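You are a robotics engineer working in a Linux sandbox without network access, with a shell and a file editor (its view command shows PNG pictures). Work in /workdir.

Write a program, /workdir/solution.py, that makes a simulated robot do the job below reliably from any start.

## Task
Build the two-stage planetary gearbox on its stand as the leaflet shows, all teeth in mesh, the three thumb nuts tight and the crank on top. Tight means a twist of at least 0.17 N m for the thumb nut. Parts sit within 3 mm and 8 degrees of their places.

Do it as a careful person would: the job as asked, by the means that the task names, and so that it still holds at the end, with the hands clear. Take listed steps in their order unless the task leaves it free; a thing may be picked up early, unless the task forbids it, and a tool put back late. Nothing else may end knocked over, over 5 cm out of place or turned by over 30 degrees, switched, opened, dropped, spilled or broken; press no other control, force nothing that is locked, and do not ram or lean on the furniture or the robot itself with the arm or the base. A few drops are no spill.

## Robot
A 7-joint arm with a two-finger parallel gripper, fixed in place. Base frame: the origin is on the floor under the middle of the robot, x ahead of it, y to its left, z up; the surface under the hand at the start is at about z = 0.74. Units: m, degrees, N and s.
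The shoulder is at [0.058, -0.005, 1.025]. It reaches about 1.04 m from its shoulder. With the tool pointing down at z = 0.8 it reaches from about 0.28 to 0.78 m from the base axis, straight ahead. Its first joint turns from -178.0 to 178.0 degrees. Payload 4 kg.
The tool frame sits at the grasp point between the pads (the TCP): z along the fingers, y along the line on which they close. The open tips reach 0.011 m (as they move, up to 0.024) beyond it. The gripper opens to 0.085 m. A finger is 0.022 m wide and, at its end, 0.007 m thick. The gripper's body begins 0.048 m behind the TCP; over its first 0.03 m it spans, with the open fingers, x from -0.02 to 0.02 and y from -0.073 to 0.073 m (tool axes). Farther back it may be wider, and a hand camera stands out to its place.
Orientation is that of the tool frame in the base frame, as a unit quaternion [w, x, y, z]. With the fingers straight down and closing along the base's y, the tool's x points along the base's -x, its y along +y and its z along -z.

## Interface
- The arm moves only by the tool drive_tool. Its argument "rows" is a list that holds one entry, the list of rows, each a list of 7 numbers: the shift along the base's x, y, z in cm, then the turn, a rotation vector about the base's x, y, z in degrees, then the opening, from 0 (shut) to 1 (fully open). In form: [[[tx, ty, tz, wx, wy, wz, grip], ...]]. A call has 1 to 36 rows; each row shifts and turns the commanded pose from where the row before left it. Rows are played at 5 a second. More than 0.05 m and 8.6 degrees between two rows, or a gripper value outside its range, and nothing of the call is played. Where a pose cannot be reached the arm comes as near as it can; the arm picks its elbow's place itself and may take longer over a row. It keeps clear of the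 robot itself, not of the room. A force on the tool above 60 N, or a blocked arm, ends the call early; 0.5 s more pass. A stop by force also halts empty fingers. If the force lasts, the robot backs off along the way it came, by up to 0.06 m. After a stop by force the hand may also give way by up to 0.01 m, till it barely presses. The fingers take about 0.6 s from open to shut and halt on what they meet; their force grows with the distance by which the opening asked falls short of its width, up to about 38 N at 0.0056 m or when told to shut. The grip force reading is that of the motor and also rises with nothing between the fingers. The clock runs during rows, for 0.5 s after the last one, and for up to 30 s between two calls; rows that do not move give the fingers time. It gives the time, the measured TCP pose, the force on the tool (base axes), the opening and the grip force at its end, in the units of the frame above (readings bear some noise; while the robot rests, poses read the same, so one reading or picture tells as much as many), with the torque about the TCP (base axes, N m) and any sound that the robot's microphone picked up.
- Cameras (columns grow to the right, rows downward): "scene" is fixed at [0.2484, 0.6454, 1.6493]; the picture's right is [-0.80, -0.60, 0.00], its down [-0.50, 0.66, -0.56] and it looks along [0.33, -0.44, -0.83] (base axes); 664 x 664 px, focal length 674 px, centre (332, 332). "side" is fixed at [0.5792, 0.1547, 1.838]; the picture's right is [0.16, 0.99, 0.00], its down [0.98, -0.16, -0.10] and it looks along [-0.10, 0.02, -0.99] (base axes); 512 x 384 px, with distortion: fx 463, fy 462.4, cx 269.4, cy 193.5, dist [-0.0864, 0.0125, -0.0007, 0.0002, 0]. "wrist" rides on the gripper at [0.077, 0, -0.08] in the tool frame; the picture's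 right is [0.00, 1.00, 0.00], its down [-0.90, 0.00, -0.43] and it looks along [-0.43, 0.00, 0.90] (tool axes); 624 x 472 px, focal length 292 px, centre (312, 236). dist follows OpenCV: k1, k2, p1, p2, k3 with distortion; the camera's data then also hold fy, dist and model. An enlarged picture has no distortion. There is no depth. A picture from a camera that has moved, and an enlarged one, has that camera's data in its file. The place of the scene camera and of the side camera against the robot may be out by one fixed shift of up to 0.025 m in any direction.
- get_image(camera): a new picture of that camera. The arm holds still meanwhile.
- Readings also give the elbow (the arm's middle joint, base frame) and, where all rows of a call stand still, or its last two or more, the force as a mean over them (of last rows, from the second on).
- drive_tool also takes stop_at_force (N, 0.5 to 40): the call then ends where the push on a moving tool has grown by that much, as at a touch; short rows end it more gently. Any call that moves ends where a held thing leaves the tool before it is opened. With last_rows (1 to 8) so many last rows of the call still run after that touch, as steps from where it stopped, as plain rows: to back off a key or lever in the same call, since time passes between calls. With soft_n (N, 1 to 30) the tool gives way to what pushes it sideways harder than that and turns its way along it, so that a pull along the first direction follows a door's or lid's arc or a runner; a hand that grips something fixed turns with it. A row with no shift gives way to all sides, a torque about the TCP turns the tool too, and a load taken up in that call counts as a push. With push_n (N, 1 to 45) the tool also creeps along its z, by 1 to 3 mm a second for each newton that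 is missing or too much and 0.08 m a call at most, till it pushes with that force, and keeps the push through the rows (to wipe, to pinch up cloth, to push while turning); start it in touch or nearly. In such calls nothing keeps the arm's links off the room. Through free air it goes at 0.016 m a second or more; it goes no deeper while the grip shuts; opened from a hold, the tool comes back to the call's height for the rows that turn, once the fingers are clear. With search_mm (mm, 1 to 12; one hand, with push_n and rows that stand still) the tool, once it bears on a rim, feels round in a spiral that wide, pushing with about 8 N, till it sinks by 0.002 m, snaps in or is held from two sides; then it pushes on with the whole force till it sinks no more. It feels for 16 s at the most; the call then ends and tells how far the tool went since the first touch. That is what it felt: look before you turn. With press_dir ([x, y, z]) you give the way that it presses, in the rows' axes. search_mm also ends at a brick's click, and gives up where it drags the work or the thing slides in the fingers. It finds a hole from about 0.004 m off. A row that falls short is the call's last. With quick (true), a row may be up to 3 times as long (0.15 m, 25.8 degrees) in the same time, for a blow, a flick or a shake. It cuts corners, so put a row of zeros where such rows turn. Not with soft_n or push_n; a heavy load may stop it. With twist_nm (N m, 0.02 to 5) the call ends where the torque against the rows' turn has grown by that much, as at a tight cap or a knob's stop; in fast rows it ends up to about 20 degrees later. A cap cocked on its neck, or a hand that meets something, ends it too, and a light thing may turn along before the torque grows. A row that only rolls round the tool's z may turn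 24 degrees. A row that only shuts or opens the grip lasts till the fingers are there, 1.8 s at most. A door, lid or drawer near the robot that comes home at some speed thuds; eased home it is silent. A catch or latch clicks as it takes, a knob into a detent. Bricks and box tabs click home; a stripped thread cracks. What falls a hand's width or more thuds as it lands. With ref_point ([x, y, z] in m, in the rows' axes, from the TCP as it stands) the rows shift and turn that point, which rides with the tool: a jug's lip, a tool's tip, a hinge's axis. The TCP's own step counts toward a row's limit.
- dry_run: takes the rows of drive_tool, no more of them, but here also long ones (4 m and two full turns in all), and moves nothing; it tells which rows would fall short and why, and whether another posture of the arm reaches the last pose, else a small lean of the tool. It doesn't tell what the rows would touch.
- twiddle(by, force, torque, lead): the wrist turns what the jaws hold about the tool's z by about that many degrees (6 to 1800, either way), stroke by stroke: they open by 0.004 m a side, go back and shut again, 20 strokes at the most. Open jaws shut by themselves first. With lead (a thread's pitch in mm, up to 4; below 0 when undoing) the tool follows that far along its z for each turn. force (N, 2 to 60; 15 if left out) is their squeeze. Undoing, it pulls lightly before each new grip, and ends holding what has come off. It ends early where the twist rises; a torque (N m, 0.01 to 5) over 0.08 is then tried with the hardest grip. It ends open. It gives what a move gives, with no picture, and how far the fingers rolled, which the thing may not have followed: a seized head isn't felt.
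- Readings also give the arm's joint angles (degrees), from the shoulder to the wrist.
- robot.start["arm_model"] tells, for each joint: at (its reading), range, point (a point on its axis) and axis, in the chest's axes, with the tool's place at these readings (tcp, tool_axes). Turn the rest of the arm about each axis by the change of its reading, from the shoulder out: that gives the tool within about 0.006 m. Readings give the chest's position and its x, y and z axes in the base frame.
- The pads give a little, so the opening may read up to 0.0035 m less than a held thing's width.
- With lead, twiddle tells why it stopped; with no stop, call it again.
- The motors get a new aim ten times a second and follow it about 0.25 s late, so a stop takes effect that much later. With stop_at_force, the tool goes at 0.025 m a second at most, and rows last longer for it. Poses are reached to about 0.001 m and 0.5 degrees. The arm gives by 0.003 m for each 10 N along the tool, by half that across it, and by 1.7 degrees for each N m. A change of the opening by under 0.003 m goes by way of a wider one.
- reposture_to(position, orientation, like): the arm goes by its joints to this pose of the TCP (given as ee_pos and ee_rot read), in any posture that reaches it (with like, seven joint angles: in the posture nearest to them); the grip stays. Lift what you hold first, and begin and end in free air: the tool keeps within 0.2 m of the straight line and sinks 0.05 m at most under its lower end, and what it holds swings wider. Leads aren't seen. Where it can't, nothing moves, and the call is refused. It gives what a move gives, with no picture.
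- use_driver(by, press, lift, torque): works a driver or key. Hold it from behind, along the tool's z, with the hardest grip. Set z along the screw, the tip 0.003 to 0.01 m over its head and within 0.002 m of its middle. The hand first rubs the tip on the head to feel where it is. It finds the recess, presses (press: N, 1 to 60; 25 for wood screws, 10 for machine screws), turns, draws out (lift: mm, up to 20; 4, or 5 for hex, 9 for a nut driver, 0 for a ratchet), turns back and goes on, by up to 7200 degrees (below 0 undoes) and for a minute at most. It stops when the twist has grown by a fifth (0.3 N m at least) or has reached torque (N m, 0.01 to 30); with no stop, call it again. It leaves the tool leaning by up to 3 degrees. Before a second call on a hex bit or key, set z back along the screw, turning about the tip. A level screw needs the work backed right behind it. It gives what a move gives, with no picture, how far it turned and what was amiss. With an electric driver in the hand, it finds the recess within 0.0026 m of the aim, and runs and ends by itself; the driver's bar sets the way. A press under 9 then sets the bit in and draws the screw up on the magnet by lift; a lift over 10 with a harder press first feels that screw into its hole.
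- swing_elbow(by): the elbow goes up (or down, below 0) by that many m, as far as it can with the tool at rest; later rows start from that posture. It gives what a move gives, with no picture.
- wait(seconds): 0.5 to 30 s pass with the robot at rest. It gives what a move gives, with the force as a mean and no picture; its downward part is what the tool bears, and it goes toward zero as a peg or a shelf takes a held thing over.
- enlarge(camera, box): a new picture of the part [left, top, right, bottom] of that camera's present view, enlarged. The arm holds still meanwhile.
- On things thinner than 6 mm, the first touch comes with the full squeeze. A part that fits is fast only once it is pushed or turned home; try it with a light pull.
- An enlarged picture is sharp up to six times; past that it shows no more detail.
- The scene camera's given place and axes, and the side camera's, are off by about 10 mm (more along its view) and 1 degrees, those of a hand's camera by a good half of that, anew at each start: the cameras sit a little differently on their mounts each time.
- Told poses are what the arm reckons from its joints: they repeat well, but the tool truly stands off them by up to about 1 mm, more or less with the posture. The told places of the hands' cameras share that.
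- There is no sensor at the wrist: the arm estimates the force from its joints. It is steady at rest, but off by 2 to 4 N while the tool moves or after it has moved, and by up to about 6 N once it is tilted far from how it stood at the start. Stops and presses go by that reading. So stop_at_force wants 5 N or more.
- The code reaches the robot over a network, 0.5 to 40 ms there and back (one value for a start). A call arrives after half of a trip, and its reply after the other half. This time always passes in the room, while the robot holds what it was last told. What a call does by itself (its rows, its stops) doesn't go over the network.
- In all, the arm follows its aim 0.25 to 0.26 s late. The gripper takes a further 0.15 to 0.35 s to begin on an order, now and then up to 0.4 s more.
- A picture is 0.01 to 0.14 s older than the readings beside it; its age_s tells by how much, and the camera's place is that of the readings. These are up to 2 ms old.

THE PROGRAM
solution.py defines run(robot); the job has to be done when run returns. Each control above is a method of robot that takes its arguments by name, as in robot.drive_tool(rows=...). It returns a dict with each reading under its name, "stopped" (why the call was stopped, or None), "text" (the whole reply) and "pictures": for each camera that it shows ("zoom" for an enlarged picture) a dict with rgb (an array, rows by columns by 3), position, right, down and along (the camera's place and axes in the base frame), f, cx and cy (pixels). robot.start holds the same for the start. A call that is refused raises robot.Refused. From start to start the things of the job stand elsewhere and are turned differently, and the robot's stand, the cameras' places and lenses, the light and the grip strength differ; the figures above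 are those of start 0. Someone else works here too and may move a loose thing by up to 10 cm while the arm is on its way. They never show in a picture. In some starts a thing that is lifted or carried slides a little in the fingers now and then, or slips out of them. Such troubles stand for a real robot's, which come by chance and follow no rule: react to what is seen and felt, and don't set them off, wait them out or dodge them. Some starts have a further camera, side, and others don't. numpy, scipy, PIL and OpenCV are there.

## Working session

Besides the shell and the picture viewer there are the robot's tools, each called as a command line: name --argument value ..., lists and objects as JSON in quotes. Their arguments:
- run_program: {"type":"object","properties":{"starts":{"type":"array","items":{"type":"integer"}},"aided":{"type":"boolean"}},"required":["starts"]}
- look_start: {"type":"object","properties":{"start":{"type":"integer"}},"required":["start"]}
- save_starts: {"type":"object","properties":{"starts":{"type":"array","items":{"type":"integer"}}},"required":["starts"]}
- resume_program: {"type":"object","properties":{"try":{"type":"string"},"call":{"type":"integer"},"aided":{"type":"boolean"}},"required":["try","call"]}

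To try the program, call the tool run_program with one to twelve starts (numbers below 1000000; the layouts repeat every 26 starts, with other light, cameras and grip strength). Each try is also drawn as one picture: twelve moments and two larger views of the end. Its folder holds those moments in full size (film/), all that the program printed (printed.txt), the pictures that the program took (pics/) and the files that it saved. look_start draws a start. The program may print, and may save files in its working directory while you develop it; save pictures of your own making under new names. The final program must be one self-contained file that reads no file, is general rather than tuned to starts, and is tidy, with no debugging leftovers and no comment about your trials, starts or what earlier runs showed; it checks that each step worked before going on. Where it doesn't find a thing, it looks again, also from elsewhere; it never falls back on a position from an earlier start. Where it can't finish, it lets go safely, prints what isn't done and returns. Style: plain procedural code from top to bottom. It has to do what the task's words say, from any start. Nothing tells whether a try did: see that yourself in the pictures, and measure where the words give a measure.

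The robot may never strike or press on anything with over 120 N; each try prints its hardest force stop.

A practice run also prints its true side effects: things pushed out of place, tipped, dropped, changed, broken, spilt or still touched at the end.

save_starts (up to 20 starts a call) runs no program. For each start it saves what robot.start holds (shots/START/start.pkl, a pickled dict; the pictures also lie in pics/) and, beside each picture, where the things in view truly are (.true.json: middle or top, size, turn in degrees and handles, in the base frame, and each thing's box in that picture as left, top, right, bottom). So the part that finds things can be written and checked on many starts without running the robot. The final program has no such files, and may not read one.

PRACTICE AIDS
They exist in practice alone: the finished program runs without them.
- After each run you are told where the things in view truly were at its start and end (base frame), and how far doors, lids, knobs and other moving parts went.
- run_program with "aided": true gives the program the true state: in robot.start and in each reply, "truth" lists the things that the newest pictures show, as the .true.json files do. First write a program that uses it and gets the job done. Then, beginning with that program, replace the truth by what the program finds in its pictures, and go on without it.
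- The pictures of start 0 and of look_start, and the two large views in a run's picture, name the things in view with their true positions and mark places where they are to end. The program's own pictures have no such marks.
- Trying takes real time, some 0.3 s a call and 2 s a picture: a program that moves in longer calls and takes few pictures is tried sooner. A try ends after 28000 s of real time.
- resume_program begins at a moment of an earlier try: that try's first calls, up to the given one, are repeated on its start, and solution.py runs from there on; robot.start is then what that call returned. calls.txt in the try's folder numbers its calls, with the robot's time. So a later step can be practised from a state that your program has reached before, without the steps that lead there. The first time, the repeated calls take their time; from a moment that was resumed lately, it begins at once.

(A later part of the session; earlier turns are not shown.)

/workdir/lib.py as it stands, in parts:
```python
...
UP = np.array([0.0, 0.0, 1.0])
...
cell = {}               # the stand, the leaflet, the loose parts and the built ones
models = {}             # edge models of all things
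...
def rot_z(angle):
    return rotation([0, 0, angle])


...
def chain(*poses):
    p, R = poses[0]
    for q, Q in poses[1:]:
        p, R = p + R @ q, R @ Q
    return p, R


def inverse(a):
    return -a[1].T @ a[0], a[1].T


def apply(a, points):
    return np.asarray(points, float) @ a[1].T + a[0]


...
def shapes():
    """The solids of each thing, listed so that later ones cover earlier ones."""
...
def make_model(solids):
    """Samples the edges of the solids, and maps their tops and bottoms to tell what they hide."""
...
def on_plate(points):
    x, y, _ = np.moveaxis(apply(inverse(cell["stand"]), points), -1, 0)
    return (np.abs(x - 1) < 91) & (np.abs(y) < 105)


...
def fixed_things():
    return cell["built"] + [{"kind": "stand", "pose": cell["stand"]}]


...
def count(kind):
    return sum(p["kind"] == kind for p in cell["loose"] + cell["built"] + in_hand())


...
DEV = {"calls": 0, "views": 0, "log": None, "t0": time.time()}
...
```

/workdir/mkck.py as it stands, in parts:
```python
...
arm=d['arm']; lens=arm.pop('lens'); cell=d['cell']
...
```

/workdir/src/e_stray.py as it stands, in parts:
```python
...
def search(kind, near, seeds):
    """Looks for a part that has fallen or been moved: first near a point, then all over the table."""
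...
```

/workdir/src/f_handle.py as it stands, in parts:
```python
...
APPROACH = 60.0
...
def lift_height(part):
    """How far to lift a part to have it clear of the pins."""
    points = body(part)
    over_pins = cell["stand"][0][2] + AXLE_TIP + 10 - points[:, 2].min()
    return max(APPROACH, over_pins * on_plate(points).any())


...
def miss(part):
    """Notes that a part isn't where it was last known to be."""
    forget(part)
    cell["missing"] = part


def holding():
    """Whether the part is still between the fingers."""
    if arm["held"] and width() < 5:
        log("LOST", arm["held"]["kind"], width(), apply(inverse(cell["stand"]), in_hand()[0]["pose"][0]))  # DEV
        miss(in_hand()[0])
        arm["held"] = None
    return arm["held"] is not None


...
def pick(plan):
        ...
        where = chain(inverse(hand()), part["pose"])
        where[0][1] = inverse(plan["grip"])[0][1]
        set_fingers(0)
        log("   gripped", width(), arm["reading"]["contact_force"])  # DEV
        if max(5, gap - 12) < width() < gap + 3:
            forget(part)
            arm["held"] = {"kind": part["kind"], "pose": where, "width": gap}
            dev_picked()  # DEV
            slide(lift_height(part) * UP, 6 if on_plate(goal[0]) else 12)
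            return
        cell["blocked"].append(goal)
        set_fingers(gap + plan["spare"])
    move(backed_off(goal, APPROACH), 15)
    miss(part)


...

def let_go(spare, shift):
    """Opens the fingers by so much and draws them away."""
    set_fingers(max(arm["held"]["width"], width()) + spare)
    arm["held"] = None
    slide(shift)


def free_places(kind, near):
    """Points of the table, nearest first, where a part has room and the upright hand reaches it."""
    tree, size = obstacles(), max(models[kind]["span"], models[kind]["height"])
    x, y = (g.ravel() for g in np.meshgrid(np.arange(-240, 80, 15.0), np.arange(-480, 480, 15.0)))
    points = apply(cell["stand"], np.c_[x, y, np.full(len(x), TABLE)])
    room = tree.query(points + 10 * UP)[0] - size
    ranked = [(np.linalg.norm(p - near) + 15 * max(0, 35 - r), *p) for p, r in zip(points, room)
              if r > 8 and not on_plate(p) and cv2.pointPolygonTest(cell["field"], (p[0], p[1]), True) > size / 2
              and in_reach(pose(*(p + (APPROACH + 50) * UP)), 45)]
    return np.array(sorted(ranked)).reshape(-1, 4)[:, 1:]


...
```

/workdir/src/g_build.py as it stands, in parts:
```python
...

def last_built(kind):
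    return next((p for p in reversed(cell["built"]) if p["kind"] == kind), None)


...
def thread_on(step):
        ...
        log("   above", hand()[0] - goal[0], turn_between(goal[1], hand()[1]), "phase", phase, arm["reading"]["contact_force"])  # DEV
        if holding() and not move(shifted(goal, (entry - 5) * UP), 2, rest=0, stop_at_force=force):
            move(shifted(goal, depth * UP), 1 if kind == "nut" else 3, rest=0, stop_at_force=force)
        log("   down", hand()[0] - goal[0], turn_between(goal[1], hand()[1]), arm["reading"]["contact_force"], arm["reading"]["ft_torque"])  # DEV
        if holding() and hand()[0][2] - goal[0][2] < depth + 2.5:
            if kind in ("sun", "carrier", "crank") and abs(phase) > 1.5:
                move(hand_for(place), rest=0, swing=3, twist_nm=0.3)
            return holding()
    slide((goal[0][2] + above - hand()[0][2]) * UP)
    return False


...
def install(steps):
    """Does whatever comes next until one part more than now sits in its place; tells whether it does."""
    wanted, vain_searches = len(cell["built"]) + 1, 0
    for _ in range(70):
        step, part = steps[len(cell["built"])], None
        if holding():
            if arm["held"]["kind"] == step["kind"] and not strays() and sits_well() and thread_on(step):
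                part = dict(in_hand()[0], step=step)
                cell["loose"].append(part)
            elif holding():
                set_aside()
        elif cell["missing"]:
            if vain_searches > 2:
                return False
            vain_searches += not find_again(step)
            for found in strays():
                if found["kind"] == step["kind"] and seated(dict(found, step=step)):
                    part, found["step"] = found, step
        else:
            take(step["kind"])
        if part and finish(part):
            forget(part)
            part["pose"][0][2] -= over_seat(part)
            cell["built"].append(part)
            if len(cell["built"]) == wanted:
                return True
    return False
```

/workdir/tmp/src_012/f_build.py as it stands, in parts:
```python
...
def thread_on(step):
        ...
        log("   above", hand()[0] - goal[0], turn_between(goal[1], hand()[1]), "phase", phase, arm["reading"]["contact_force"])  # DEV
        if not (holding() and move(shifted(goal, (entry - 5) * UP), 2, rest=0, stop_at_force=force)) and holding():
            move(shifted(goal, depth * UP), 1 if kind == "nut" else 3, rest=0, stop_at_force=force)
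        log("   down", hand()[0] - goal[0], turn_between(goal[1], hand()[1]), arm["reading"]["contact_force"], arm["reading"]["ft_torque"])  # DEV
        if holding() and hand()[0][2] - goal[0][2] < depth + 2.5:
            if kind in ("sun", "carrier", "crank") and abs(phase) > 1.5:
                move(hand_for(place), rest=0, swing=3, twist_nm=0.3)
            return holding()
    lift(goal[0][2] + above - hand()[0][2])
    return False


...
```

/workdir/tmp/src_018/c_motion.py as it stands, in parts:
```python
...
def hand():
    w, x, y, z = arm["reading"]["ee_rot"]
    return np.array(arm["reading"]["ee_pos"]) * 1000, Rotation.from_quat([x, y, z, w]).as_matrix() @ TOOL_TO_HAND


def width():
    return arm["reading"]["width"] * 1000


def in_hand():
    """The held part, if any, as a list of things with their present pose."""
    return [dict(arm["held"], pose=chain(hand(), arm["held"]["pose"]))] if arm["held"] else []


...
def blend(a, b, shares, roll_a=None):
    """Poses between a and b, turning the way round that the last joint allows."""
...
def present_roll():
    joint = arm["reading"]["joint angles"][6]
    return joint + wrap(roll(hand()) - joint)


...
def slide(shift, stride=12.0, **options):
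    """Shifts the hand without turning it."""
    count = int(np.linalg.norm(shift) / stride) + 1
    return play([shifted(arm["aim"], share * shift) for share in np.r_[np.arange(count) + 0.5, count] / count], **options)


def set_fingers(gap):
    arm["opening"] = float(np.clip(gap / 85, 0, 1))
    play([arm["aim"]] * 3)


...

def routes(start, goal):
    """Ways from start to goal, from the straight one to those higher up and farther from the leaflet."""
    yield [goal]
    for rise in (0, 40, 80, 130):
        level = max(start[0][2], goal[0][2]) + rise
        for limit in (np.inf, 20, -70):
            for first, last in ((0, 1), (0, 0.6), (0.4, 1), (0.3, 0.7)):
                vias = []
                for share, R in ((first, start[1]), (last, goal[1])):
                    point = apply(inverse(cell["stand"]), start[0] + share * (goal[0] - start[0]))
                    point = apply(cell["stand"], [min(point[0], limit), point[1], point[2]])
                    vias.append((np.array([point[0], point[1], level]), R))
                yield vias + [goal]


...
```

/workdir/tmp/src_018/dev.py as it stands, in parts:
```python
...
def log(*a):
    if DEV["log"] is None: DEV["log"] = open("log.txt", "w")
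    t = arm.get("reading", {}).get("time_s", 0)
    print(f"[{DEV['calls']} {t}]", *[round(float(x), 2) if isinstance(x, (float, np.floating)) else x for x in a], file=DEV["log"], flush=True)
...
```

```bash
cd /workdir; cat src/e_stray.py src/dev.py mk.py ev.py lg.sh src/x_drop.py src/x_drop2.py
```

```text
# ---------------------------------------------------------------- finding a part that has fallen

# The angles by which a part may be tipped over when it lies on level ground.
RESTS = {"planet": (0, 90, 135, 180), "sun": (0, 90, 120, 180), "spacer": (0, 90), "nut": (0, 90, 180),
         "carrier": (0, 90, 180), "ring": (0,), "crank": (0,)}


def stain(view, kind):
    """Where a picture shows a kind's colour, and where a known thing of that colour is in the way."""
    colour, scale = COLOUR[kind], pixels_per_mm(view, back_project(view, [312, 236], table_level()))
    small = cv2.resize(view["rgb"], None, fx=min(1, 1.5 / scale), fy=min(1, 1.5 / scale), interpolation=cv2.INTER_AREA)
    mask = cv2.resize(np.float32(colour_masks(small / cell["grey"], min(scale, 1.5))[colour]), view["rgb"].shape[1::-1])
    clouds = [body(p) for p in cell["loose"] + cell["built"] if COLOUR[p["kind"]] == colour]
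    x, y, z = models["stand"]["cloud"].T
    alike = {"blue": (z > -4) & (z < 9), "dark": (z > 9) | (np.abs(x) > 86) | (np.abs(y) > 101),
             "white": (z > 9) | (x < -65)}
    if colour in alike:
        clouds.append(apply(cell["stand"], models["stand"]["cloud"][alike[colour]]))
    taken = taken_up(view, clouds)
    return mask * (1 - taken), taken


def stain_places(view, kind):
    """Points just above the ground behind the largest stains of a kind's colour."""
    mask, places = stain(view, kind)[0], []
    size = 0.4 * models[kind]["span"] * pixels_per_mm(view, back_project(view, [312, 236], table_level()))
    for _ in range(5):
        filled = cv2.GaussianBlur(mask, (0, 0), size, borderType=cv2.BORDER_CONSTANT)
        pixel = np.unravel_index(filled.argmax(), filled.shape)[::-1]
        place = back_project(view, pixel, cell["stand"][0][2] + 15)
        if not on_plate(place):
            place = back_project(view, pixel, table_level() + 10)
        if filled.max() > 0.12 and on_table(place):
            places.append(place)
        cv2.circle(mask, tuple(map(int, pixel)), int(4 * size), 0, -1)
    return places


def stain_middle(views, masks, kind, point):
    """The middle of the space near a point that all pictures show in the part's colour."""
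    span = models[kind]["span"]
    across, heights = spread(span + 30, 3), np.arange(table_level(), table_level() + 115, 3)
    space = np.stack(np.meshgrid(point[0] + across, point[1] + across, heights), axis=-1)
    filled = np.float32(~buried(space, 0))
    for view, mask in zip(views, masks):
        filled *= sample(mask, project(view, space).reshape(len(across), -1, 2)).reshape(filled.shape)
    middle = space[np.unravel_index(gaussian_filter(filled, span / 7, mode="constant").argmax(), filled.shape)]
    for reach in (2, 1.5, 1.2):
        weights = filled ** 2 * (np.linalg.norm(space - middle, axis=-1) < reach * span)
        middle = (space * weights[..., None]).sum(axis=(0, 1, 2)) / max(weights.sum(), 1e-30)
    return middle


def buried(points, depth):
    """Which points lie at least so deep in the table, the stand or a built part."""
    inside = points[..., 2] < table_level() - depth
    for thing in fixed_things():
        if np.linalg.norm(points.reshape(-1, 3)[0] - thing["pose"][0]) < 250:
            inside |= within(models[thing["kind"]], apply(inverse(thing["pose"]), points), depth)
    return inside


def attitudes(kind, tilts, step):
    """Orientations spread over all the ways in which a part may be tipped by these angles."""
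    spins = [0] if kind == "spacer" else np.arange(0, {"sun": 30}.get(kind, SYMMETRY[kind]), step)
    return [rotation(rot_z(way)[:, 0] * tilt) @ rot_z(spin) for tilt in tilts for spin in spins
            for way in np.linspace(0, 360, max(1, round(24 * np.sin(np.radians(tilt)))), endpoint=False)]


def colour_fits(views, masks, kind, middles, turns):
    """For many poses, how well the part would lie in its colour and clear of other things."""
    cloud = models[kind]["cloud"] - models[kind]["middle"]
    points = middles[:, None] + cloud[np.linspace(0, len(cloud) - 1, 90).astype(int)] @ turns.transpose(0, 2, 1)
    fills = [sample(mask, project(view, points)).mean(axis=1) for view, mask in zip(views, masks)]
    return np.mean(fills, axis=0) - 2 * buried(points, 2).mean(axis=1)


def coloured_poses(views, masks, kind, middle):
    """The poses about a middle that suit the part's colour best, each improved by trial."""
    model, chance = models[kind], np.random.default_rng(0)
    turns = np.array(attitudes(kind, range(0, 91 if kind in EITHER_WAY_UP else 181, 15), 7.5))
    middles = np.tile(middle, (len(turns), 1))
    fits = colour_fits(views, masks, kind, middles, turns)
    for size in np.geomspace(model["span"] / 7, 0.7, 40):
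        trials = (middles + chance.normal(0, size, middles.shape),
                  rotation(chance.normal(0, min(2.5, 40 * size / model["span"]), middles.shape)) @ turns)
        new = colour_fits(views, masks, kind, *trials)
        better = new > fits
        middles[better], turns[better], fits[better] = trials[0][better], trials[1][better], new[better]
        best = np.argsort(-fits)[:max(250, int(0.9 * len(fits)))]
        middles, turns, fits = middles[best], turns[best], fits[best]
    return [(p - R @ model["middle"], R) for p, R in zip(middles, turns)]


def lying_poses(kind, middle):
    """The poses in which a part may lie on level ground with its middle over a point."""
    model = models[kind]
    return [(np.r_[(middle - R @ model["middle"])[:2], ground_level(middle) - (model["cloud"] @ R[2]).min()], R)
            for R in attitudes(kind, RESTS[kind], min(7.5, 150 / model["span"]))]


def likeness(view, kind, place):
    """How well one picture suits a part that lies on level ground at about this place."""
    mask, cloud = cv2.GaussianBlur(stain(view, kind)[0], (0, 0), 1.5), models[kind]["cloud"][None]
    poses = rank_poses([view], kind, lying_poses(kind, place), shift_grid(1.5, 12, 12), 1.5, most=100)[:5]
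    fits = [refine([view], kind, where, (9, 9, 3, 9, 9, 15), 3) for where in poses]
    return max(score * sample(mask, project(view, apply(where, cloud))).mean() for score, where in fits)


def fit_any_way(views, kind, point, seeds):
    """The score and the pose of a part that lies near a point in any way."""
    others, masks, fits = fixed_things(), [], []
    for view in views:
        # What is hidden may or may not have the colour.
        mask, taken = stain(view, kind)
        hidden = np.maximum(taken, cover(view, map(body, cell["built"]), 0))
        masks.append(cv2.GaussianBlur(np.maximum(mask, 0.3 * hidden + 0.05), (0, 0), 1.2 * pixels_per_mm(view, point)))
    middle = stain_middle(views, masks, kind, point)
    guesses = list(seeds)
    for poses, shifts in ((lying_poses(kind, middle), shift_grid(1.5, 7.5, 7.5)),
                          (coloured_poses(views, masks, kind, middle), shift_grid(1.5, 3, 3, 3))):
        poses = rank_poses(views, kind, poses, shifts, 1.5, most=100)[:25]
        guesses += rank_poses(views, kind, poses, shift_grid(1, 2, 2, 2), 1, others)[:5]
    for where in guesses:
        for reach in (4, 2):
            score, where = refine(views, kind, where, (9, 9, 9, 15, 15, 15), reach, others)
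        fill = colour_fits(views, masks, kind, apply(where, [models[kind]["middle"]]), where[1][None])[0]
        sunk = buried(apply(where, models[kind]["cloud"]), 2).mean()
        log("      option", score, fill, sunk, apply(inverse(cell["stand"]), where[0]), where[1][:, 2])  # DEV
        fits.append((score * min(1, 0.6 + fill) - 2 * sunk, where))
    score, where = max(fits, key=lambda fit: fit[0])
    return score, hexagon_checked(views, where) if kind == "sun" else right_way_up(kind, where)


def right_way_up(kind, where):
    """The same pose with z upward, for a part that is the same either way up."""
    if kind in EITHER_WAY_UP and where[1][2, 2] < 0:
        return chain(where, (models[kind]["height"] * UP, rotation([180, 0, 0])))
    return where


def examine(kind, point, seeds, least=0.55):
    """Looks at a point from several sides, and notes the part that lies there; tells whether it found a new one."""
    views, outward, side = [], bearing(point - arm["shoulder"]), np.copysign(1, present_roll())
    for turn, tilts in ((100, (0, 10, 20, 35)), (0, (0, 10, 20, 35)), (0, (40, 50, 30)), (-100, (0, 10, 20, 35))):
        where = viewpoint(point, 240, outward + side * turn, tilts, 22)
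        if where is not None and not travel(where):
            views.append(look(point, 2 * models[kind]["span"] + 90))
    if len(views) < 2:
        return False
    dev_examine(views, kind, point, seeds)  # DEV
    score, where = fit_any_way(views, kind, point, seeds)
    for view in views:  # DEV
        dev_fit("stray", view, kind, where, score, fixed_things(), silent=True)  # DEV
    log("STRAY", kind, score, apply(inverse(cell["stand"]), where[0]), "tipped", tipped(where[1]))  # DEV
    known = [p["pose"][0] for p in cell["loose"] + cell["built"] if p["kind"] == kind]
    points = apply(where, models[kind]["cloud"])
    afloat = points[:, 2].min() > table_level() + 25 and not on_plate(points).any()
    if score < least or afloat or any(np.linalg.norm(place - where[0]) < 5 for place in known):
        return False
    if tipped(where[1]) < 4 and abs(where[0][2] - ground_level(where[0])) < 2:
        where = pose(*where[0][:2], ground_level(where[0]), heading(where[1]))
    cell["loose"].append({"kind": kind, "pose": where})
    return True


def sightings(kind, point, turn):
    """Looks over a point; gives the places where a part may lie, as (likeness, place, poses to try)."""
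    known = list(cell["loose"])
    view = look_over(point, turn)
    places = [(likeness(view, kind, place), place, []) for place in stain_places(view, kind)] if view else []
    for part in cell["loose"]:
        if part["kind"] == kind and not any(part is other for other in known):
            places.append((1.0, body(part).mean(axis=0), [part["pose"]]))
            forget(part)
    log("   sightings", [(round(float(p[0]), 2), apply(inverse(cell["stand"]), p[1])[:2].round()) for p in places])  # DEV
    return places


def search(kind, near, seeds):
    """Looks for a part that has fallen or been moved: first near a point, then all over the table."""
    arm["opening"] = 1.0
    wanted, tried = min(count(kind) + 1, NEEDED[kind]), []
    # On its pin or inside the gearbox, a part may be there without showing much of its colour.
    places = [(0.45, seed[0], []) for seed in seeds[:1]] + [(0.4 if seeds else 0.2, cell["stand"][0] + 15 * UP, [])]
    near = np.array([near[0], near[1], ground_level(near)])
    # After each look, the likely places are examined, and so many of the doubtful ones.
    looks = [(near, 0, 2), (near, 100, 3)] + [(point, turn, 0) for point, turn in survey_points()] + [(near, -100, 15)]
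    for point, turn, doubtful in looks if count(kind) < wanted else looks[:2]:
        places = sorted(places + sightings(kind, point, turn), key=lambda entry: -entry[0])
        while places and (places[0][0] > 0.5 or doubtful > 0):
            _, place, poses = places.pop(0)
            if sum(np.linalg.norm(place - p) < 25 for p in tried) < 2:
                tried.append(place)
                doubtful -= 1
                poses += [seed for seed in seeds if np.linalg.norm(seed[0] - place) < 70]
                if examine(kind, place, poses) and count(kind) >= wanted:
                    return True
    return False

import os, pickle, sys, time, traceback, base64
np.set_printoptions(precision=2, suppress=True, linewidth=220)
DEV = {"calls": 0, "views": 0, "log": None, "t0": time.time()}
def log(*a):
    if DEV["log"] is None: DEV["log"] = open("log.txt", "w")
    t = arm.get("reading", {}).get("time_s", 0)
    print(f"[{DEV['calls']} {t}]", *[round(float(x), 2) if isinstance(x, (float, np.floating)) else x for x in a], file=DEV["log"], flush=True)
def dev_call(control, arguments, reply):
    DEV["calls"] += 1
    extra = [l for l in reply["text"].split("\n") if l.split(":")[0] not in ("time_s", "ee_pos", "ee_rot", "contact_force", "ft_torque", "width", "gripper_force", "joint angles", "elbow", "chest position", "chest axes", "joints allow a turn about the tool's z of") and not l.startswith("mean force")]
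    if control not in ("enlarge", "get_image") and (reply["stopped"] or extra):
        log("   !", control, {k: v for k, v in arguments.items() if k != "rows"}, " | ".join(extra)[:400], reply.get("ee_pos"), reply.get("contact_force"), reply.get("width"))
    if "ee_pos" in reply:
        with open("trace.txt", "a") as f: print(DEV["calls"], control, reply["time_s"], reply["ee_pos"], reply["ee_rot"], reply["contact_force"], reply["ft_torque"], reply["width"], reply["joint angles"], file=f)
def dev_view(view, picture):
    DEV["views"] += 1; view["n"] = DEV["calls"]
    pickle.dump({"pic": {k: v for k, v in picture.items() if k != "rgb"}, "arm": {k: (v if k != "lens" else {"f": v["f"], "centre": v["centre"]}) for k, v in arm.items() if k not in ("robot", "reading")},
                 "reading": {k: v for k, v in arm["reading"].items() if k != "pictures"}, "cell": cell}, open(f"v{DEV['calls']:04d}.pkl", "wb"))
def draw(view, items):
    im = np.ascontiguousarray(np.clip(view["rgb"], 0, 255).astype(np.uint8)[:, :, ::-1])
    for kind, where, others in items:
        pts, _ = visible_edges(view, models[kind], where, others)
        for u in project(view, apply(where, pts)): cv2.circle(im, tuple(int(v) for v in u * 16), 8, (0, 255, 0), -1, cv2.LINE_AA, 4)
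    return im
def dev_examine(views, kind, point, seeds):
    pickle.dump({"views": [v["n"] for v in views], "kind": kind, "point": point, "seeds": list(seeds), "cell": cell}, open(f"ex{DEV['calls']:04d}.pkl", "wb"))
def dev_fit(tag, view, kind, where, score, others=(), quiet=False, silent=False):
    if quiet and score < 0.5: return
    im = draw(view, [(kind, where, others)])
    cv2.putText(im, f"{view.get('n')} {tag} {kind} {score:.2f}", (5, 18), 0, 0.6, (255, 0, 255), 2)
    DEV["fits"] = DEV.get("fits", 0) + 1
    cv2.imwrite(f"f{view.get('n', 0):04d}_{DEV['fits']}_{tag}_{kind}.jpg", im, [1, 85])
    if not silent: log("  fit", tag, kind, score, where[0], "yaw", heading(where[1]), "lean", lean(where[1])[:2])
def dev_checkpoint(tag):
    pickle.dump({"arm": {k: v for k, v in arm.items() if k not in ("robot", "reading", "lens")}, "lens": {"f": arm["lens"]["f"], "centre": arm["lens"]["centre"]}, "cell": cell, "calls": DEV["calls"]}, open(f"ck{DEV['calls']:04d}.pkl", "wb"))
    log("CHECKPOINT", tag, "real", round(time.time() - DEV["t0"]), "cpu", round(time.process_time()))
def dev_restore(robot, blob):
    d = pickle.loads(base64.b64decode(blob))
    arm.update(d["arm"], robot=robot, reading=robot.start, lens=dict(d["lens"], rgb=np.zeros((472, 624, 3), np.float32)))
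    cell.update(d["cell"]); DEV["calls"] = d["calls"]

DROP = {"chance": 0.0, "armed": None, "rng": None, "count": 0, "most": 99, "radius": 150, "share": 0.75}
def dev_picked():
    if DROP["rng"] is None: DROP["rng"] = np.random.default_rng(int(abs(cell["stand"][0][1]) * 1000) + DEV["calls"])
    r = DROP["rng"]
    DROP["armed"] = None
    if DROP["count"] < DROP["most"] and not on_plate(hand()[0]) and r.random() < DROP["chance"]:
        DROP["armed"] = ("radius", r.uniform(5, DROP["radius"])) if r.random() < DROP["share"] else ("rows", int(r.integers(3, 14)))
_call = call
def call(control, **arguments):
    if DROP["armed"] and control == "drive_tool" and arm["held"]:
        rows = arguments["rows"][0]; p = in_hand()[0]["pose"][0].copy(); mode, value = DROP["armed"]
        for k, row in enumerate(rows):
            p += np.array(row[:3]) * 10
            if mode == "rows": value -= 1; DROP["armed"] = (mode, value)
            if (mode == "rows" and value <= 0) or (mode == "radius" and np.linalg.norm((p - cell["stand"][0])[:2]) < value):
                DROP["armed"] = None; DROP["count"] += 1
                wide = (arm["held"]["width"] + 5) / 85
                log("INJECT", arm["held"]["kind"], mode, apply(inverse(cell["stand"]), p))
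                _call(control, rows=[rows[:k + 1] + [[0] * 6 + [wide]] * 4 + [[0] * 7] * 4])
                return dict(arm["reading"], stopped="dev drop")
        arm_rows = rows
    return _call(control, **arguments)
_run = run
def run(robot):
    try: _run(robot)
    except Exception:
        log(traceback.format_exc()); print(traceback.format_exc()[-500:])
def dev_resume():
    global start_arm, prepare
    start_arm = lambda robot: dev_restore(robot, RESUME)
    prepare = lambda: True
import sys,re,base64
# usage: mk.py final | mk.py dev main.py [checkpoint]
import glob
parts=sorted(glob.glob('src/[a-w]_*.py'))
src=''.join(open(f).read() for f in parts)
if sys.argv[1]=='final':
    src=''.join(l for l in src.splitlines(True) if not l.rstrip().endswith('# DEV'))
    src=src.rstrip()+'\n'
else:
    src+=open('src/dev.py').read()
    src+='\nRESUME = %r\n'%(base64.b64encode(open(sys.argv[3],'rb').read()) if len(sys.argv)>3 else None)
    src+='if RESUME: dev_resume()\n'
    if len(sys.argv)>2 and sys.argv[2]!='-': src+=open('src/'+sys.argv[2]).read()
open('solution.py' if sys.argv[1]!='lib' else 'lib.py','w').write(src)
import sys,re
# one line of events per run
for run in sys.argv[1:]:
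    out=[]
    for l in open(run+'/log.txt'):
        t=l.split()
        if len(t)<3: continue
        if t[2]=='INJECT': out.append('\n  INJ '+t[3]+'@'+t[0][1:])
        elif t[2]=='LOST' and not (out and 'INJ' in out[-1]): out.append('\n  LOST '+t[3]+'@'+t[0][1:])
        elif t[2]=='STRAY':
            p=re.search(r'\[([^\[\]]*)\] tipped',l)[1].split()
            out.append(f"({float(p[0]):.0f},{float(p[1]):.0f},{float(p[2]):.0f} t{float(t[-1]):.0f})" if float(t[4])>0.55 else '-')
        elif t[2]=='NO': out.append('NOPLAN')
        elif t[2]=='TAKE': out.append('OFF:'+t[4])
        elif t[2]=='ASIDE': out.append('A')
        elif t[2]=='PICK': out.append('p')
        elif t[2]=='POSTURE' and t[3]=='to': out.append('POST')
        elif t[2]=='CHECKPOINT': out.append('|')
        elif 'Error' in l: out.append(l)
    s=' '.join(out); s=re.sub(r'(- ){4,}',lambda m:f'-x{len(m[0])//2} ',s); s=re.sub(r'(p \| ?)+','. ',s)
    print(run,s)
#!/bin/bash
# short log of a run folder
grep -E "${2:-INJECT|LOST|STRAY|ASIDE|NO PLAN|PICK|CHECKPOINT|Error|File|!}" $1/log.txt | cut -c1-${3:-170}

DROP.update(radius=85, share=0.9)
_picked = dev_picked
def dev_picked():
    DROP["chance"] = 0.0 if len(cell["built"]) < 2 or DROP.get("step") == len(cell["built"]) else 0.45
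    _picked()
    if DROP["armed"]: DROP["step"] = len(cell["built"])

DROP.update(radius=55, share=1.0, most=3)
_picked = dev_picked
def dev_picked():
    DROP["chance"] = 0.0 if len(cell["built"]) < 11 or len(cell["built"]) <= DROP.get("step", 0) else 0.4
    _picked()
    if DROP["armed"]:
        DROP["step"] = len(cell["built"]); DROP["armed"] = ("radius", max(DROP["armed"][1], 33 if arm["held"]["kind"] == "planet" else 22))
```

```bash
cd /workdir; grep -n -E "PICK sun|LOST|!|down|above|gripped" runs/020_start130/log.txt | sed -n 14,50p | cut -c1-260; echo; python3 - <<'E'
import glob,re,collections
d=collections.defaultdict(list)
for f in glob.glob('runs/0[12]*/log.txt'):
    w=None
    for l in open(f):
        t=l.split()
        if len(t)>3 and t[2]=='PICK':
            m=re.search(r'width ([\d.]+)',l)
            if m: w=(t[3],round(float(m[1])))
        if len(t)>3 and t[2]=='gripped' and w: d[w].append(float(t[3]))
import numpy as np
for k in sorted(d): print(k,len(d[k]),np.percentile(d[k],[0,5,50,95,100]).round(1))
E
```

```text
159:[121 212.8]    above [-0.26 -0.25 19.59] [ 0.25 -0.12 -0.43] phase 2.47 [1.5, 0.6, 1.2]
160:[123 216.0]    down [-0.46  0.85  3.89] [-0.36 -0.05  0.08] [-0.8, 0.4, 8.7] [-0.08, 0.43, -0.01]
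175:[139 239.4]    gripped 14.4 [0.4, -1.3, 1.2]
184:[144 247.6]    above [ 0.02  0.48 19.14] [ 0.15  0.28 -0.07] phase -1.77 [1.7, -0.8, 2.2]
185:[146 250.7]    down [0.12 0.08 0.64] [ 0.21  0.13 -0.07] [2.9, -0.8, 2.9] [0.11, 0.42, 0.04]
193:[149 253.9] PICK sun [-186.6  -321.33  -22.9 ] tipped 0 hand [0. 0.] width 14 room 52.15 cost 2.05
198:[154 262.1]    gripped 14.0 [1.8, -1.1, 2.5]
207:[158 270.0]    above [-0.36 -0.21 65.86] [-0.   -0.05  0.04] phase 3.79 [0.6, 0.0, 2.0]
208:[160 271.7]    ! drive_tool {'stop_at_force': 12} stopped in row 17: the force on the tool changed by as much as was asked; the commanded pose now lies on the row's line, as far along as the tool got [0.5647, 0.1696, 0.8391] [1.4, 0.0, 2.1] 0.01
209:[160 275.6]    down [ 0.04  0.09 22.56] [-0.   -0.05  0.04] [1.4, 0.0, 2.1] [0.01, 0.33, 0.06]
210:[161 275.6]    ! drive_tool {} stops so far: 1 | stopped in row 8: the arm was blocked (hand on something outside); the commanded pose is now the measured one [0.5655, 0.1696, 0.8395] [2.8, 1.5, -0.8] 0.01
214:[163 278.2]    ! drive_tool {} stops so far: 2 | stopped in row 7: the arm was blocked (hand on something outside); the commanded pose is now the measured one [0.5659, 0.1697, 0.84] [2.1, 1.6, -1.0] 0.01
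216:[164 281.3]    ! drive_tool {} stops so far: 3, the hardest at 66 N | stopped in row 4: the force on the tool passed its limit at 66 N (the readings are from after the stop); the commanded pose is now the measured one [0.5593, 0.1681, 0.8481] [-3.5, 8.8, 1
219:[165 282.7]    ! drive_tool {} stops so far: 4, the hardest at 66 N | stopped in row 5: the arm was blocked (hand on something outside); the commanded pose is now the measured one [0.5595, 0.1655, 0.8473] [1.4, 2.7, -0.2] 0.01
221:[166 284.3]    ! drive_tool {} stops so far: 5, the hardest at 66 N | stopped in row 3: the force on the tool passed its limit at 60 N (the readings are from after the stop); the commanded pose is now the measured one [0.5583, 0.1653, 0.8484] [4.1, 2.0, -1
224:[167 285.6]    ! drive_tool {} stops so far: 6, the hardest at 66 N | stopped in row 5: the arm was blocked (hand on something outside); the commanded pose is now the measured one [0.5584, 0.1637, 0.8479] [1.9, 4.4, 0.3] 0.01
226:[168 287.1]    ! drive_tool {} stops so far: 7, the hardest at 66 N | stopped in row 3: the force on the tool passed its limit at 60 N (the readings are from after the stop); the commanded pose is now the measured one [0.5569, 0.1636, 0.8495] [4.4, 3.1, -0
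229:[169 288.4]    ! drive_tool {} stops so far: 8, the hardest at 66 N | stopped in row 5: the arm was blocked (hand on something outside); the commanded pose is now the measured one [0.5573, 0.1625, 0.8492] [1.4, 2.5, 1.4] 0.01
231:[170 290.0]    ! drive_tool {} stops so far: 8, the hardest at 66 N | stopped in row 4: the held thing left the tool; the commanded pose is now the measured one [0.5486, 0.1183, 0.8813] [1.7, -0.7, 2.0] 0.0
232:[170 291.4] LOST sun 0.0 [-12.37 -39.47  73.86]
234:[171 291.4]    ! drive_tool {} stops so far: 8, the hardest at 66 N [0.5007, 0.1319, 0.9939] [1.8, 0.0, -0.6] 0.09
237:[173 292.9]    ! drive_tool {} stops so far: 8, the hardest at 66 N [0.5679, 0.1543, 0.9196] [0.0, -0.6, 1.7] 0.09
239:[175 298.4]    ! drive_tool {} stops so far: 8, the hardest at 66 N [0.5767, 0.1718, 0.9192] [1.1, -0.4, 0.8] 0.09
241:[177 302.2]    ! drive_tool {} stops so far: 8, the hardest at 66 N [0.4889, 0.1982, 0.8928] [1.2, 2.5, 0.2] 0.09
243:[179 304.9]    ! drive_tool {} stops so far: 8, the hardest at 66 N [0.5581, 0.178, 0.9195] [1.3, 0.1, 1.9] 0.09
258:[181 309.9]    ! drive_tool {} stops so far: 8, the hardest at 66 N [0.5612, 0.1766, 0.8722] [1.2, -1.1, 2.5] 0.09
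268:[183 325.1]    ! drive_tool {} stops so far: 8, the hardest at 66 N [0.4921, 0.3789, 0.8293] [1.5, -1.5, 1.2] 0.03
271:[185 329.2]    ! drive_tool {} stops so far: 8, the hardest at 66 N [0.492, 0.378, 0.7911] [0.7, -1.1, 2.0] 0.03
272:[186 330.8]    ! drive_tool {'stop_at_force': 8} stops so far: 8, the hardest at 66 N [0.4921, 0.3779, 0.7692] [0.6, -0.4, 2.8] 0.03
274:[187 332.7]    ! drive_tool {} stops so far: 8, the hardest at 66 N [0.492, 0.3778, 0.7692] [0.7, -0.2, 2.4] 0.01
275:[187 334.2]    gripped 14.8 [0.7, -0.2, 2.4]
276:[188 334.2]    ! drive_tool {} stops so far: 8, the hardest at 66 N [0.4926, 0.3784, 0.8295] [1.4, 0.0, -0.9] 0.01
279:[189 336.2]    ! drive_tool {} stops so far: 8, the hardest at 66 N [0.6327, 0.17, 0.8774] [0.2, 1.5, 0.7] 0.01
285:[191 339.1]    ! drive_tool {} stops so far: 8, the hardest at 66 N [0.6331, 0.1694, 0.8556] [0.0, -0.3, 2.1] 0.01
286:[191 341.1]    above [-0.32 -0.39 45.69] [-0.11 -0.08 -0.29] phase 0.0 [0.0, -0.3, 2.1]
287:[192 341.1]    ! drive_tool {'stop_at_force': 12} stops so far: 8, the hardest at 66 N [0.6332, 0.1701, 0.8489] [0.8, 0.2, 1.5] 0.01
288:[193 342.6]    ! drive_tool {'stop_at_force': 12} stops so far: 8, the hardest at 66 N [0.6332, 0.1695, 0.8098] [1.6, -0.1, 2.7] 0.01

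('carrier', 14) 134 [ 0.  13.9 14.  14.1 14.5]
('crank', 13) 5 [12.7 12.7 12.7 12.8 12.8]
('crank', 22) 1 [22. 22. 22. 22. 22.]
('crank', 26) 48 [24.8 25.9 26.  26.  26.1]
('nut', 10) 2 [10.  10.  10.  10.1 10.1]
('nut', 24) 123 [ 0.  24.  24.8 25.2 25.3]
('planet', 10) 3 [10.  10.  10.  10.4 10.5]
('planet', 15) 410 [ 0.  14.3 14.5 14.9 14.9]
('planet', 33) 18 [32.8 32.9 33.3 33.9 34. ]
('ring', 15) 111 [14.  14.7 14.8 14.9 14.9]
('spacer', 15) 162 [ 0.  13.9 14.4 14.9 14.9]
('spacer', 20) 1 [20. 20. 20. 20. 20.]
('sun', 10) 2 [10. 10. 10. 10. 10.]
('sun', 14) 125 [ 0.  13.9 14.  14.1 14.4]
('sun', 20) 1 [19.6 19.6 19.6 19.6 19.6]
('sun', 33) 6 [32.8 33.1 34.  34.  34. ]
```

```bash
cd /workdir; python3 ev.py runs/020_*; ./lg.sh runs/020_start132 "PICK spacer|LOST|!" 220
```

```text
runs/020_start130 | . p A . p A A A 
  LOST sun@170 (0,-0,9 t0) | . p (29,-113,-23 t1) . p A p A . p A . p A . p A . 
runs/020_start131 | p (-160,156,-22 t0) . p A . p A . p A . 
runs/020_start132 | . p 
  LOST sun@140 (-76,-312,-23 t0) . p A . p 
  LOST spacer@208 -x21 p -x24 p -x21 p 
  LOST spacer@960
runs/020_start133 | p 
  LOST carrier@44 (-116,-149,-23 t0) p (-123,206,-22 t0) . p 
  LOST spacer@210 (98,269,-23 t0) . p A . p 
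  LOST nut@442 (-108,-26,-23 t1) p A . p 
  LOST crank@529 (-119,309,-23 t0) . 
runs/020_start134 | p A p (-69,-277,-23 t0) . p A . p A . p A . 
runs/020_start135 | . p A . p A . p A . 
runs/020_start136 | . p A . p A . 
runs/020_start137 | p (128,-362,-22 t0) . p 
  LOST planet@120 (-141,-242,-23 t0) . p A . p A . p A . p A . 
runs/020_start138 | . p A . p A . p A . 
runs/020_start139 | . p A . p A . p A . 
runs/020_start140 | . p (-73,-153,-23 t0) . p A . p A . p A . p A . 
runs/020_start142 | . p (-46,-324,-23 t0) . p A . p A . 
[140 250.2]    ! drive_tool {} stopped in row 8: the held thing left the tool; the commanded pose is now the measured one [0.566, -0.0233, 0.872] [-0.6, 1.9, -0.7] 0.0
[140 252.3] LOST sun 0.0 [ -46.81 -192.54   64.08]
[166 305.8] PICK spacer [ -79.4  -241.34  -22.9 ] tipped 0 hand [0. 0.] width 15 room 30.32 cost 0.59
[185 336.4] PICK spacer [  60.29 -165.1   -22.9 ] tipped 0 hand [0. 0.] width 15 room 10.5 cost 0.03
[199 358.8] PICK spacer [-195.97   85.49  -22.9 ] tipped 0 hand [0. 0.] width 15 room 24.61 cost 0.08
[208 373.7] LOST spacer 0.0 [-33.52  58.81  86.6 ]
[209 373.7]    ! drive_tool {} heard: thud [0.5298, 0.2266, 0.9943] [1.3, 0.0, -1.9] 0.08
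[283 549.4]    ! swing_elbow {'by': 0.3} out of reach, approached as far as the arm can: row 1 [0.2833, 0.2805, 0.8665] [0.8, -0.3, -0.7] 0.08
[304 616.0]    ! swing_elbow {'by': 0.3} out of reach, approached as far as the arm can: row 1 [0.3947, 0.0176, 0.9761] [1.0, 0.1, -2.0] 0.08
[315 648.8]    ! swing_elbow {'by': 0.3} out of reach, approached as far as the arm can: row 1 [0.2404, 0.3837, 0.8662] [-0.1, -0.5, -1.9] 0.08
[326 689.2]    ! swing_elbow {'by': 0.3} out of reach, approached as far as the arm can: row 1 [0.6096, 0.218, 0.9204] [0.8, 0.3, -1.8] 0.08
[347 732.5]    ! swing_elbow {'by': 0.3} out of reach, approached as far as the arm can: row 1 [0.3351, 0.1905, 0.8656] [0.1, -1.1, -1.0] 0.08
[376 795.4]    ! swing_elbow {'by': 0.3} out of reach, approached as far as the arm can: row 1 [0.2245, 0.2966, 0.8651] [1.4, -0.5, -0.8] 0.08
[385 815.9]    ! swing_elbow {'by': 0.3} out of reach, approached as far as the arm can: row 1 [0.376, 0.3599, 0.8652] [1.4, -0.9, -1.8] 0.08
[394 839.8]    ! swing_elbow {'by': 0.3} out of reach, approached as far as the arm can: row 1 [0.3071, 0.3012, 0.8657] [1.6, 0.6, -0.8] 0.08
[403 859.9]    ! swing_elbow {'by': 0.3} out of reach, approached as far as the arm can: row 1 [0.3126, 0.3862, 0.866] [1.5, 0.7, -1.2] 0.08
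[424 908.9]    ! swing_elbow {'by': 0.3} out of reach, approached as far as the arm can: row 1 [0.2396, 0.2833, 0.8659] [-0.3, 0.2, -0.9] 0.08
[431 930.0]    ! swing_elbow {'by': 0.3} out of reach, approached as far as the arm can: row 1 [0.3782, 0.384, 0.8924] [0.5, 0.9, -1.7] 0.08
[434 935.6]    ! swing_elbow {'by': 0.3} out of reach, approached as far as the arm can: row 1 [0.2883, 0.3591, 0.8656] [1.0, -1.0, -1.0] 0.08
[451 973.6]    ! swing_elbow {'by': 0.3} out of reach, approached as far as the arm can: row 1 [0.5387, 0.2005, 0.8933] [0.3, -1.8, -1.5] 0.08
[453 981.0] PICK spacer [-35.22 -33.32  44.21] tipped 15 hand [  1. -15.] width 15 room 16.2 cost 5.56
[530 1160.5]    ! swing_elbow {'by': 0.3} out of reach, approached as far as the arm can: row 1 [0.285, 0.2809, 0.8664] [0.5, 0.4, -1.9] 0.08
[533 1169.3]    ! swing_elbow {'by': 0.3} out of reach, approached as far as the arm can: row 1 [0.3729, 0.276, 0.8916] [0.0, 0.5, -1.9] 0.08
[544 1199.2]    ! swing_elbow {'by': 0.3} out of reach, approached as far as the arm can: row 1 [0.3344, 0.2056, 0.8657] [0.1, 0.3, -1.4] 0.08
[593 1333.6]    ! swing_elbow {'by': 0.3} out of reach, approached as far as the arm can: row 1 [0.3432, -0.1722, 0.8663] [-0.8, -1.8, -1.7] 0.08
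[618 1392.2]    ! swing_elbow {'by': 0.3} out of reach, approached as far as the arm can: row 1 [0.3082, 0.3012, 0.866] [0.3, -0.5, -1.1] 0.08
[631 1427.3]    ! swing_elbow {'by': 0.3} out of reach, approached as far as the arm can: row 1 [0.3787, -0.4115, 0.8915] [0.8, 0.4, -1.5] 0.08
[662 1492.3]    ! swing_elbow {'by': 0.3} out of reach, approached as far as the arm can: row 1 [0.2306, 0.2928, 0.8652] [0.6, 0.8, -0.7] 0.08
[687 1541.4]    ! swing_elbow {'by': 0.3} out of reach, approached as far as the arm can: row 1 [0.2888, 0.3565, 0.8655] [0.1, 0.9, -0.1] 0.08
[696 1564.1]    ! swing_elbow {'by': 0.3} out of reach, approached as far as the arm can: row 1 [0.2512, 0.4272, 0.8662] [0.5, 0.5, -0.9] 0.08
[714 1603.8] PICK spacer [ 5.11 39.8  63.87] tipped 63 hand [13. 27.] width 15 room 5.62 cost 98.49
[751 1686.0]    ! swing_elbow {'by': 0.3} out of reach, approached as far as the arm can: row 1 [0.5366, 0.2565, 0.8942] [0.8, 0.3, -1.4] 0.09
[844 1919.8]    ! swing_elbow {'by': 0.3} out of reach, approached as far as the arm can: row 1 [0.3427, -0.1724, 0.866] [-0.5, -0.1, -0.8] 0.09
[877 1994.1]    ! swing_elbow {'by': 0.3} out of reach, approached as far as the arm can: row 1 [0.2423, 0.2793, 0.8649] [1.5, 0.5, -2.0] 0.09
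[884 2015.0]    ! swing_elbow {'by': 0.3} out of reach, approached as far as the arm can: row 1 [0.3861, 0.2255, 0.8909] [0.5, -0.5, -1.6] 0.09
[887 2020.3]    ! swing_elbow {'by': 0.3} out of reach, approached as far as the arm can: row 1 [0.3, 0.2533, 0.8664] [1.7, -0.3, -1.2] 0.09
[922 2088.6]    ! swing_elbow {'by': 0.3} out of reach, approached as far as the arm can: row 1 [0.2721, 0.3609, 0.8663] [1.3, 0.4, -0.8] 0.09
[942 2132.1]    ! swing_elbow {'by': 0.3} out of reach, approached as far as the arm can: row 1 [0.2296, 0.2932, 0.8655] [1.3, -0.1, -1.7] 0.09
[949 2154.0]    ! swing_elbow {'by': 0.3} out of reach, approached as far as the arm can: row 1 [0.6269, 0.1711, 0.9204] [1.1, -0.1, -0.5] 0.09
[953 2162.1] PICK spacer [-139.07 -159.5   -22.9 ] tipped 0 hand [0. 0.] width 15 room 27.81 cost 3.29
[960 2176.2]    ! drive_tool {} heard: thud | stopped in row 10: the held thing left the tool; the commanded pose is now the measured one [0.5699, 0.2066, 0.8733] [0.2, 0.4, -2.0] 0.0
[960 2178.8] LOST spacer 0.0 [-44.91  37.52  81.67]
```

```bash
cd /workdir; cp -r src tmp/src_020; python3 - <<'E'
import re
def sub(f,a,b):
    s=open(f).read(); assert s.count(a)==1,(f,a,s.count(a)); open(f,'w').write(s.replace(a,b))
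sub('src/f_handle.py','''    """Whether the part is still between the fingers."""
    if arm["held"] and width() < 5:
        log("LOST", arm["held"]["kind"], width(), apply(inverse(cell["stand"]), in_hand()[0]["pose"][0]))  # DEV
        miss(in_hand()[0])
        arm["held"] = None
    return arm["held"] is not None
''','''    """Whether the part is still between the fingers; if they have shut on a pin instead, they let go of it."""
    if arm["held"] and width() < min(8.5, arm["held"]["width"] - 2.5):
        log("LOST", arm["held"]["kind"], width(), apply(inverse(cell["stand"]), in_hand()[0]["pose"][0]))  # DEV
        miss(in_hand()[0])
        if width() > 2:
            let_go(2, APPROACH * UP)
        arm["held"] = None
    return arm["held"] is not None


def let_go(spare, shift):
    """Opens the fingers by so much and draws them away."""
    set_fingers(max(arm["held"]["width"], width()) + spare)
    arm["held"] = None
    slide(shift)


def lift(height):
    """Lifts the held part, or leaves it where it is if it is caught on something."""
    level = hand()[0][2] + height
    stopped = slide(height * UP, 6 if on_plate(hand()[0]) else 12)
    if holding() and stopped and "reach" not in stopped:
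        log("CAUGHT", arm["held"]["kind"], stopped)  # DEV
        miss(in_hand()[0])
        let_go(6, (level - hand()[0][2]) * UP)
''')
sub('src/f_handle.py','''def let_go(spare, shift):
    """Opens the fingers by so much and draws them away."""
    set_fingers(max(arm["held"]["width"], width()) + spare)
    arm["held"] = None
    slide(shift)


def free_places''','''def free_places''')
sub('src/f_handle.py','''            slide(lift_height(part) * UP, 6 if on_plate(goal[0]) else 12)
''','''            lift(lift_height(part))
''')
sub('src/g_build.py','''    slide((goal[0][2] + above - hand()[0][2]) * UP)
    return False
''','''    lift(goal[0][2] + above - hand()[0][2])
    return False
''')
sub('src/g_build.py','''def last_built(kind):''','''def nearest_first(steps):
    """Like parts go on in any order: of those that are due, puts first the one whose place is nearest."""
    first = len(cell["built"])
    due = slice(first, first + sum(step["kind"] == steps[first]["kind"] for step in steps[first:first + 3]))
    steps[due] = sorted(steps[due], key=lambda step: np.linalg.norm(chain(cell["stand"], step["place"])[0] - hand()[0]))


def last_built(kind):''')
sub('src/g_build.py','''        step, part = steps[len(cell["built"])], None
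        if holding():
''','''        if holding():
            nearest_first(steps)
        step, part = steps[len(cell["built"])], None
        if holding():
''')
sub('src/c_motion.py','''def routes(start, goal):
    """Ways from start to goal, from the straight one to those higher up and farther from the leaflet."""
    yield [goal]
''','''def detours(start, goal, size):
    """Ways that carry a small part over less of the other things than the straight one does, the best first."""
    edges = [apply(p["pose"], models[p["kind"]]["points"]) for p in cell["loose"] + fixed_things()]
    below = cKDTree(np.concatenate(edges)[:, :2])

    def cost(a, b):
        over = below.query(np.linspace(a[:2], b[:2], 60))[0] < size
        return np.linalg.norm(b - a) * (0.12 + over.mean())

    top = np.r_[goal[0][:2], max(start[0][2], goal[0][2])]
    vias = [top + distance * rot_z(angle)[:, 0] for distance in (50, 100, 170) for angle in range(0, 360, 20)]
    costs = [cost(start[0], via) + cost(via, goal[0]) for via in vias]
    log("   detours", cost(start[0], goal[0]), np.sort(costs)[:8])  # DEV
    for index in np.argsort(costs)[:8]:
        if costs[index] < cost(start[0], goal[0]) - 12:
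            first, second = (np.linalg.norm(vias[index] - end[0]) for end in (start, goal))
            yield [(vias[index], blend(start, goal, [first / (first + second)], present_roll())[0][1]), goal]


def routes(start, goal):
    """Ways from start to goal, from the nearly straight ones to those higher up and farther from the leaflet."""
    if arm["held"] and models[arm["held"]["kind"]]["span"] < 20:
        yield from detours(start, goal, models[arm["held"]["kind"]]["span"])
    yield [goal]
''')
E
python3 mk.py lib; python3 - <<'E'
import lib
lib.models.update({k: lib.make_model(s) for k, s in lib.shapes().items()})
print({k:(round(m['span'],1),len(m['points'])) for k,m in lib.models.items()})
E
cat mkck.py; ls runs/020_start132 | grep -E "^(v|ck)" | head -60 | tr '\n' ' '
```

```text
{'planet': (np.float64(19.1), 5032), 'sun': (np.float64(19.1), 5352), 'spacer': (np.float64(9.5), 2080), 'nut': (np.float64(14.5), 2848), 'carrier': (np.float64(39.0), 4722), 'crank': (np.float64(45.0), 5312), 'ring': (np.float64(78.9), 7680), 'stand': (np.float64(107.0), 7224), 'leaflet': (np.float64(212.0), 956)}
import sys,pickle,numpy as np
# mkck.py run view out [kind]  : checkpoint from a saved view; with kind, that part is missing over the stand
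d=pickle.load(open(f'runs/{sys.argv[1]}/v{int(sys.argv[2]):04d}.pkl','rb'))
arm=d['arm']; lens=arm.pop('lens'); cell=d['cell']
if len(sys.argv)>4: cell['missing']={'kind':sys.argv[4],'pose':cell['stand']}
pickle.dump({'arm':arm,'lens':lens,'cell':cell,'calls':int(sys.argv[2])},open(sys.argv[3],'wb'))
print(len(cell['built']),[p['kind'] for p in cell['loose']],arm['held'])
ck0044.pkl ck0060.pkl ck0078.pkl ck0097.pkl ck0114.pkl ck0133.pkl ck0166.pkl ck0199.pkl v0002.pkl v0004.pkl v0006.pkl v0008.pkl v0010.pkl v0012.pkl v0014.pkl v0016.pkl v0018.pkl v0020.pkl v0022.pkl v0024.pkl v0026.pkl v0028.pkl v0030.pkl v0032.pkl v0034.pkl v0036.pkl v0038.pkl v0040.pkl v0042.pkl v0044.pkl v0046.pkl v0054.pkl v0060.pkl v0064.pkl v0072.pkl v0078.pkl v0082.pkl v0091.pkl v0097.pkl v0099.pkl v0108.pkl v0114.pkl v0118.pkl v0127.pkl v0133.pkl v0135.pkl v0142.pkl v0144.pkl v0146.pkl v0148.pkl v0150.pkl v0152.pkl v0160.pkl v0166.pkl v0170.pkl v0176.pkl v0179.pkl v0181.pkl v0187.pkl v0193.pkl 
```

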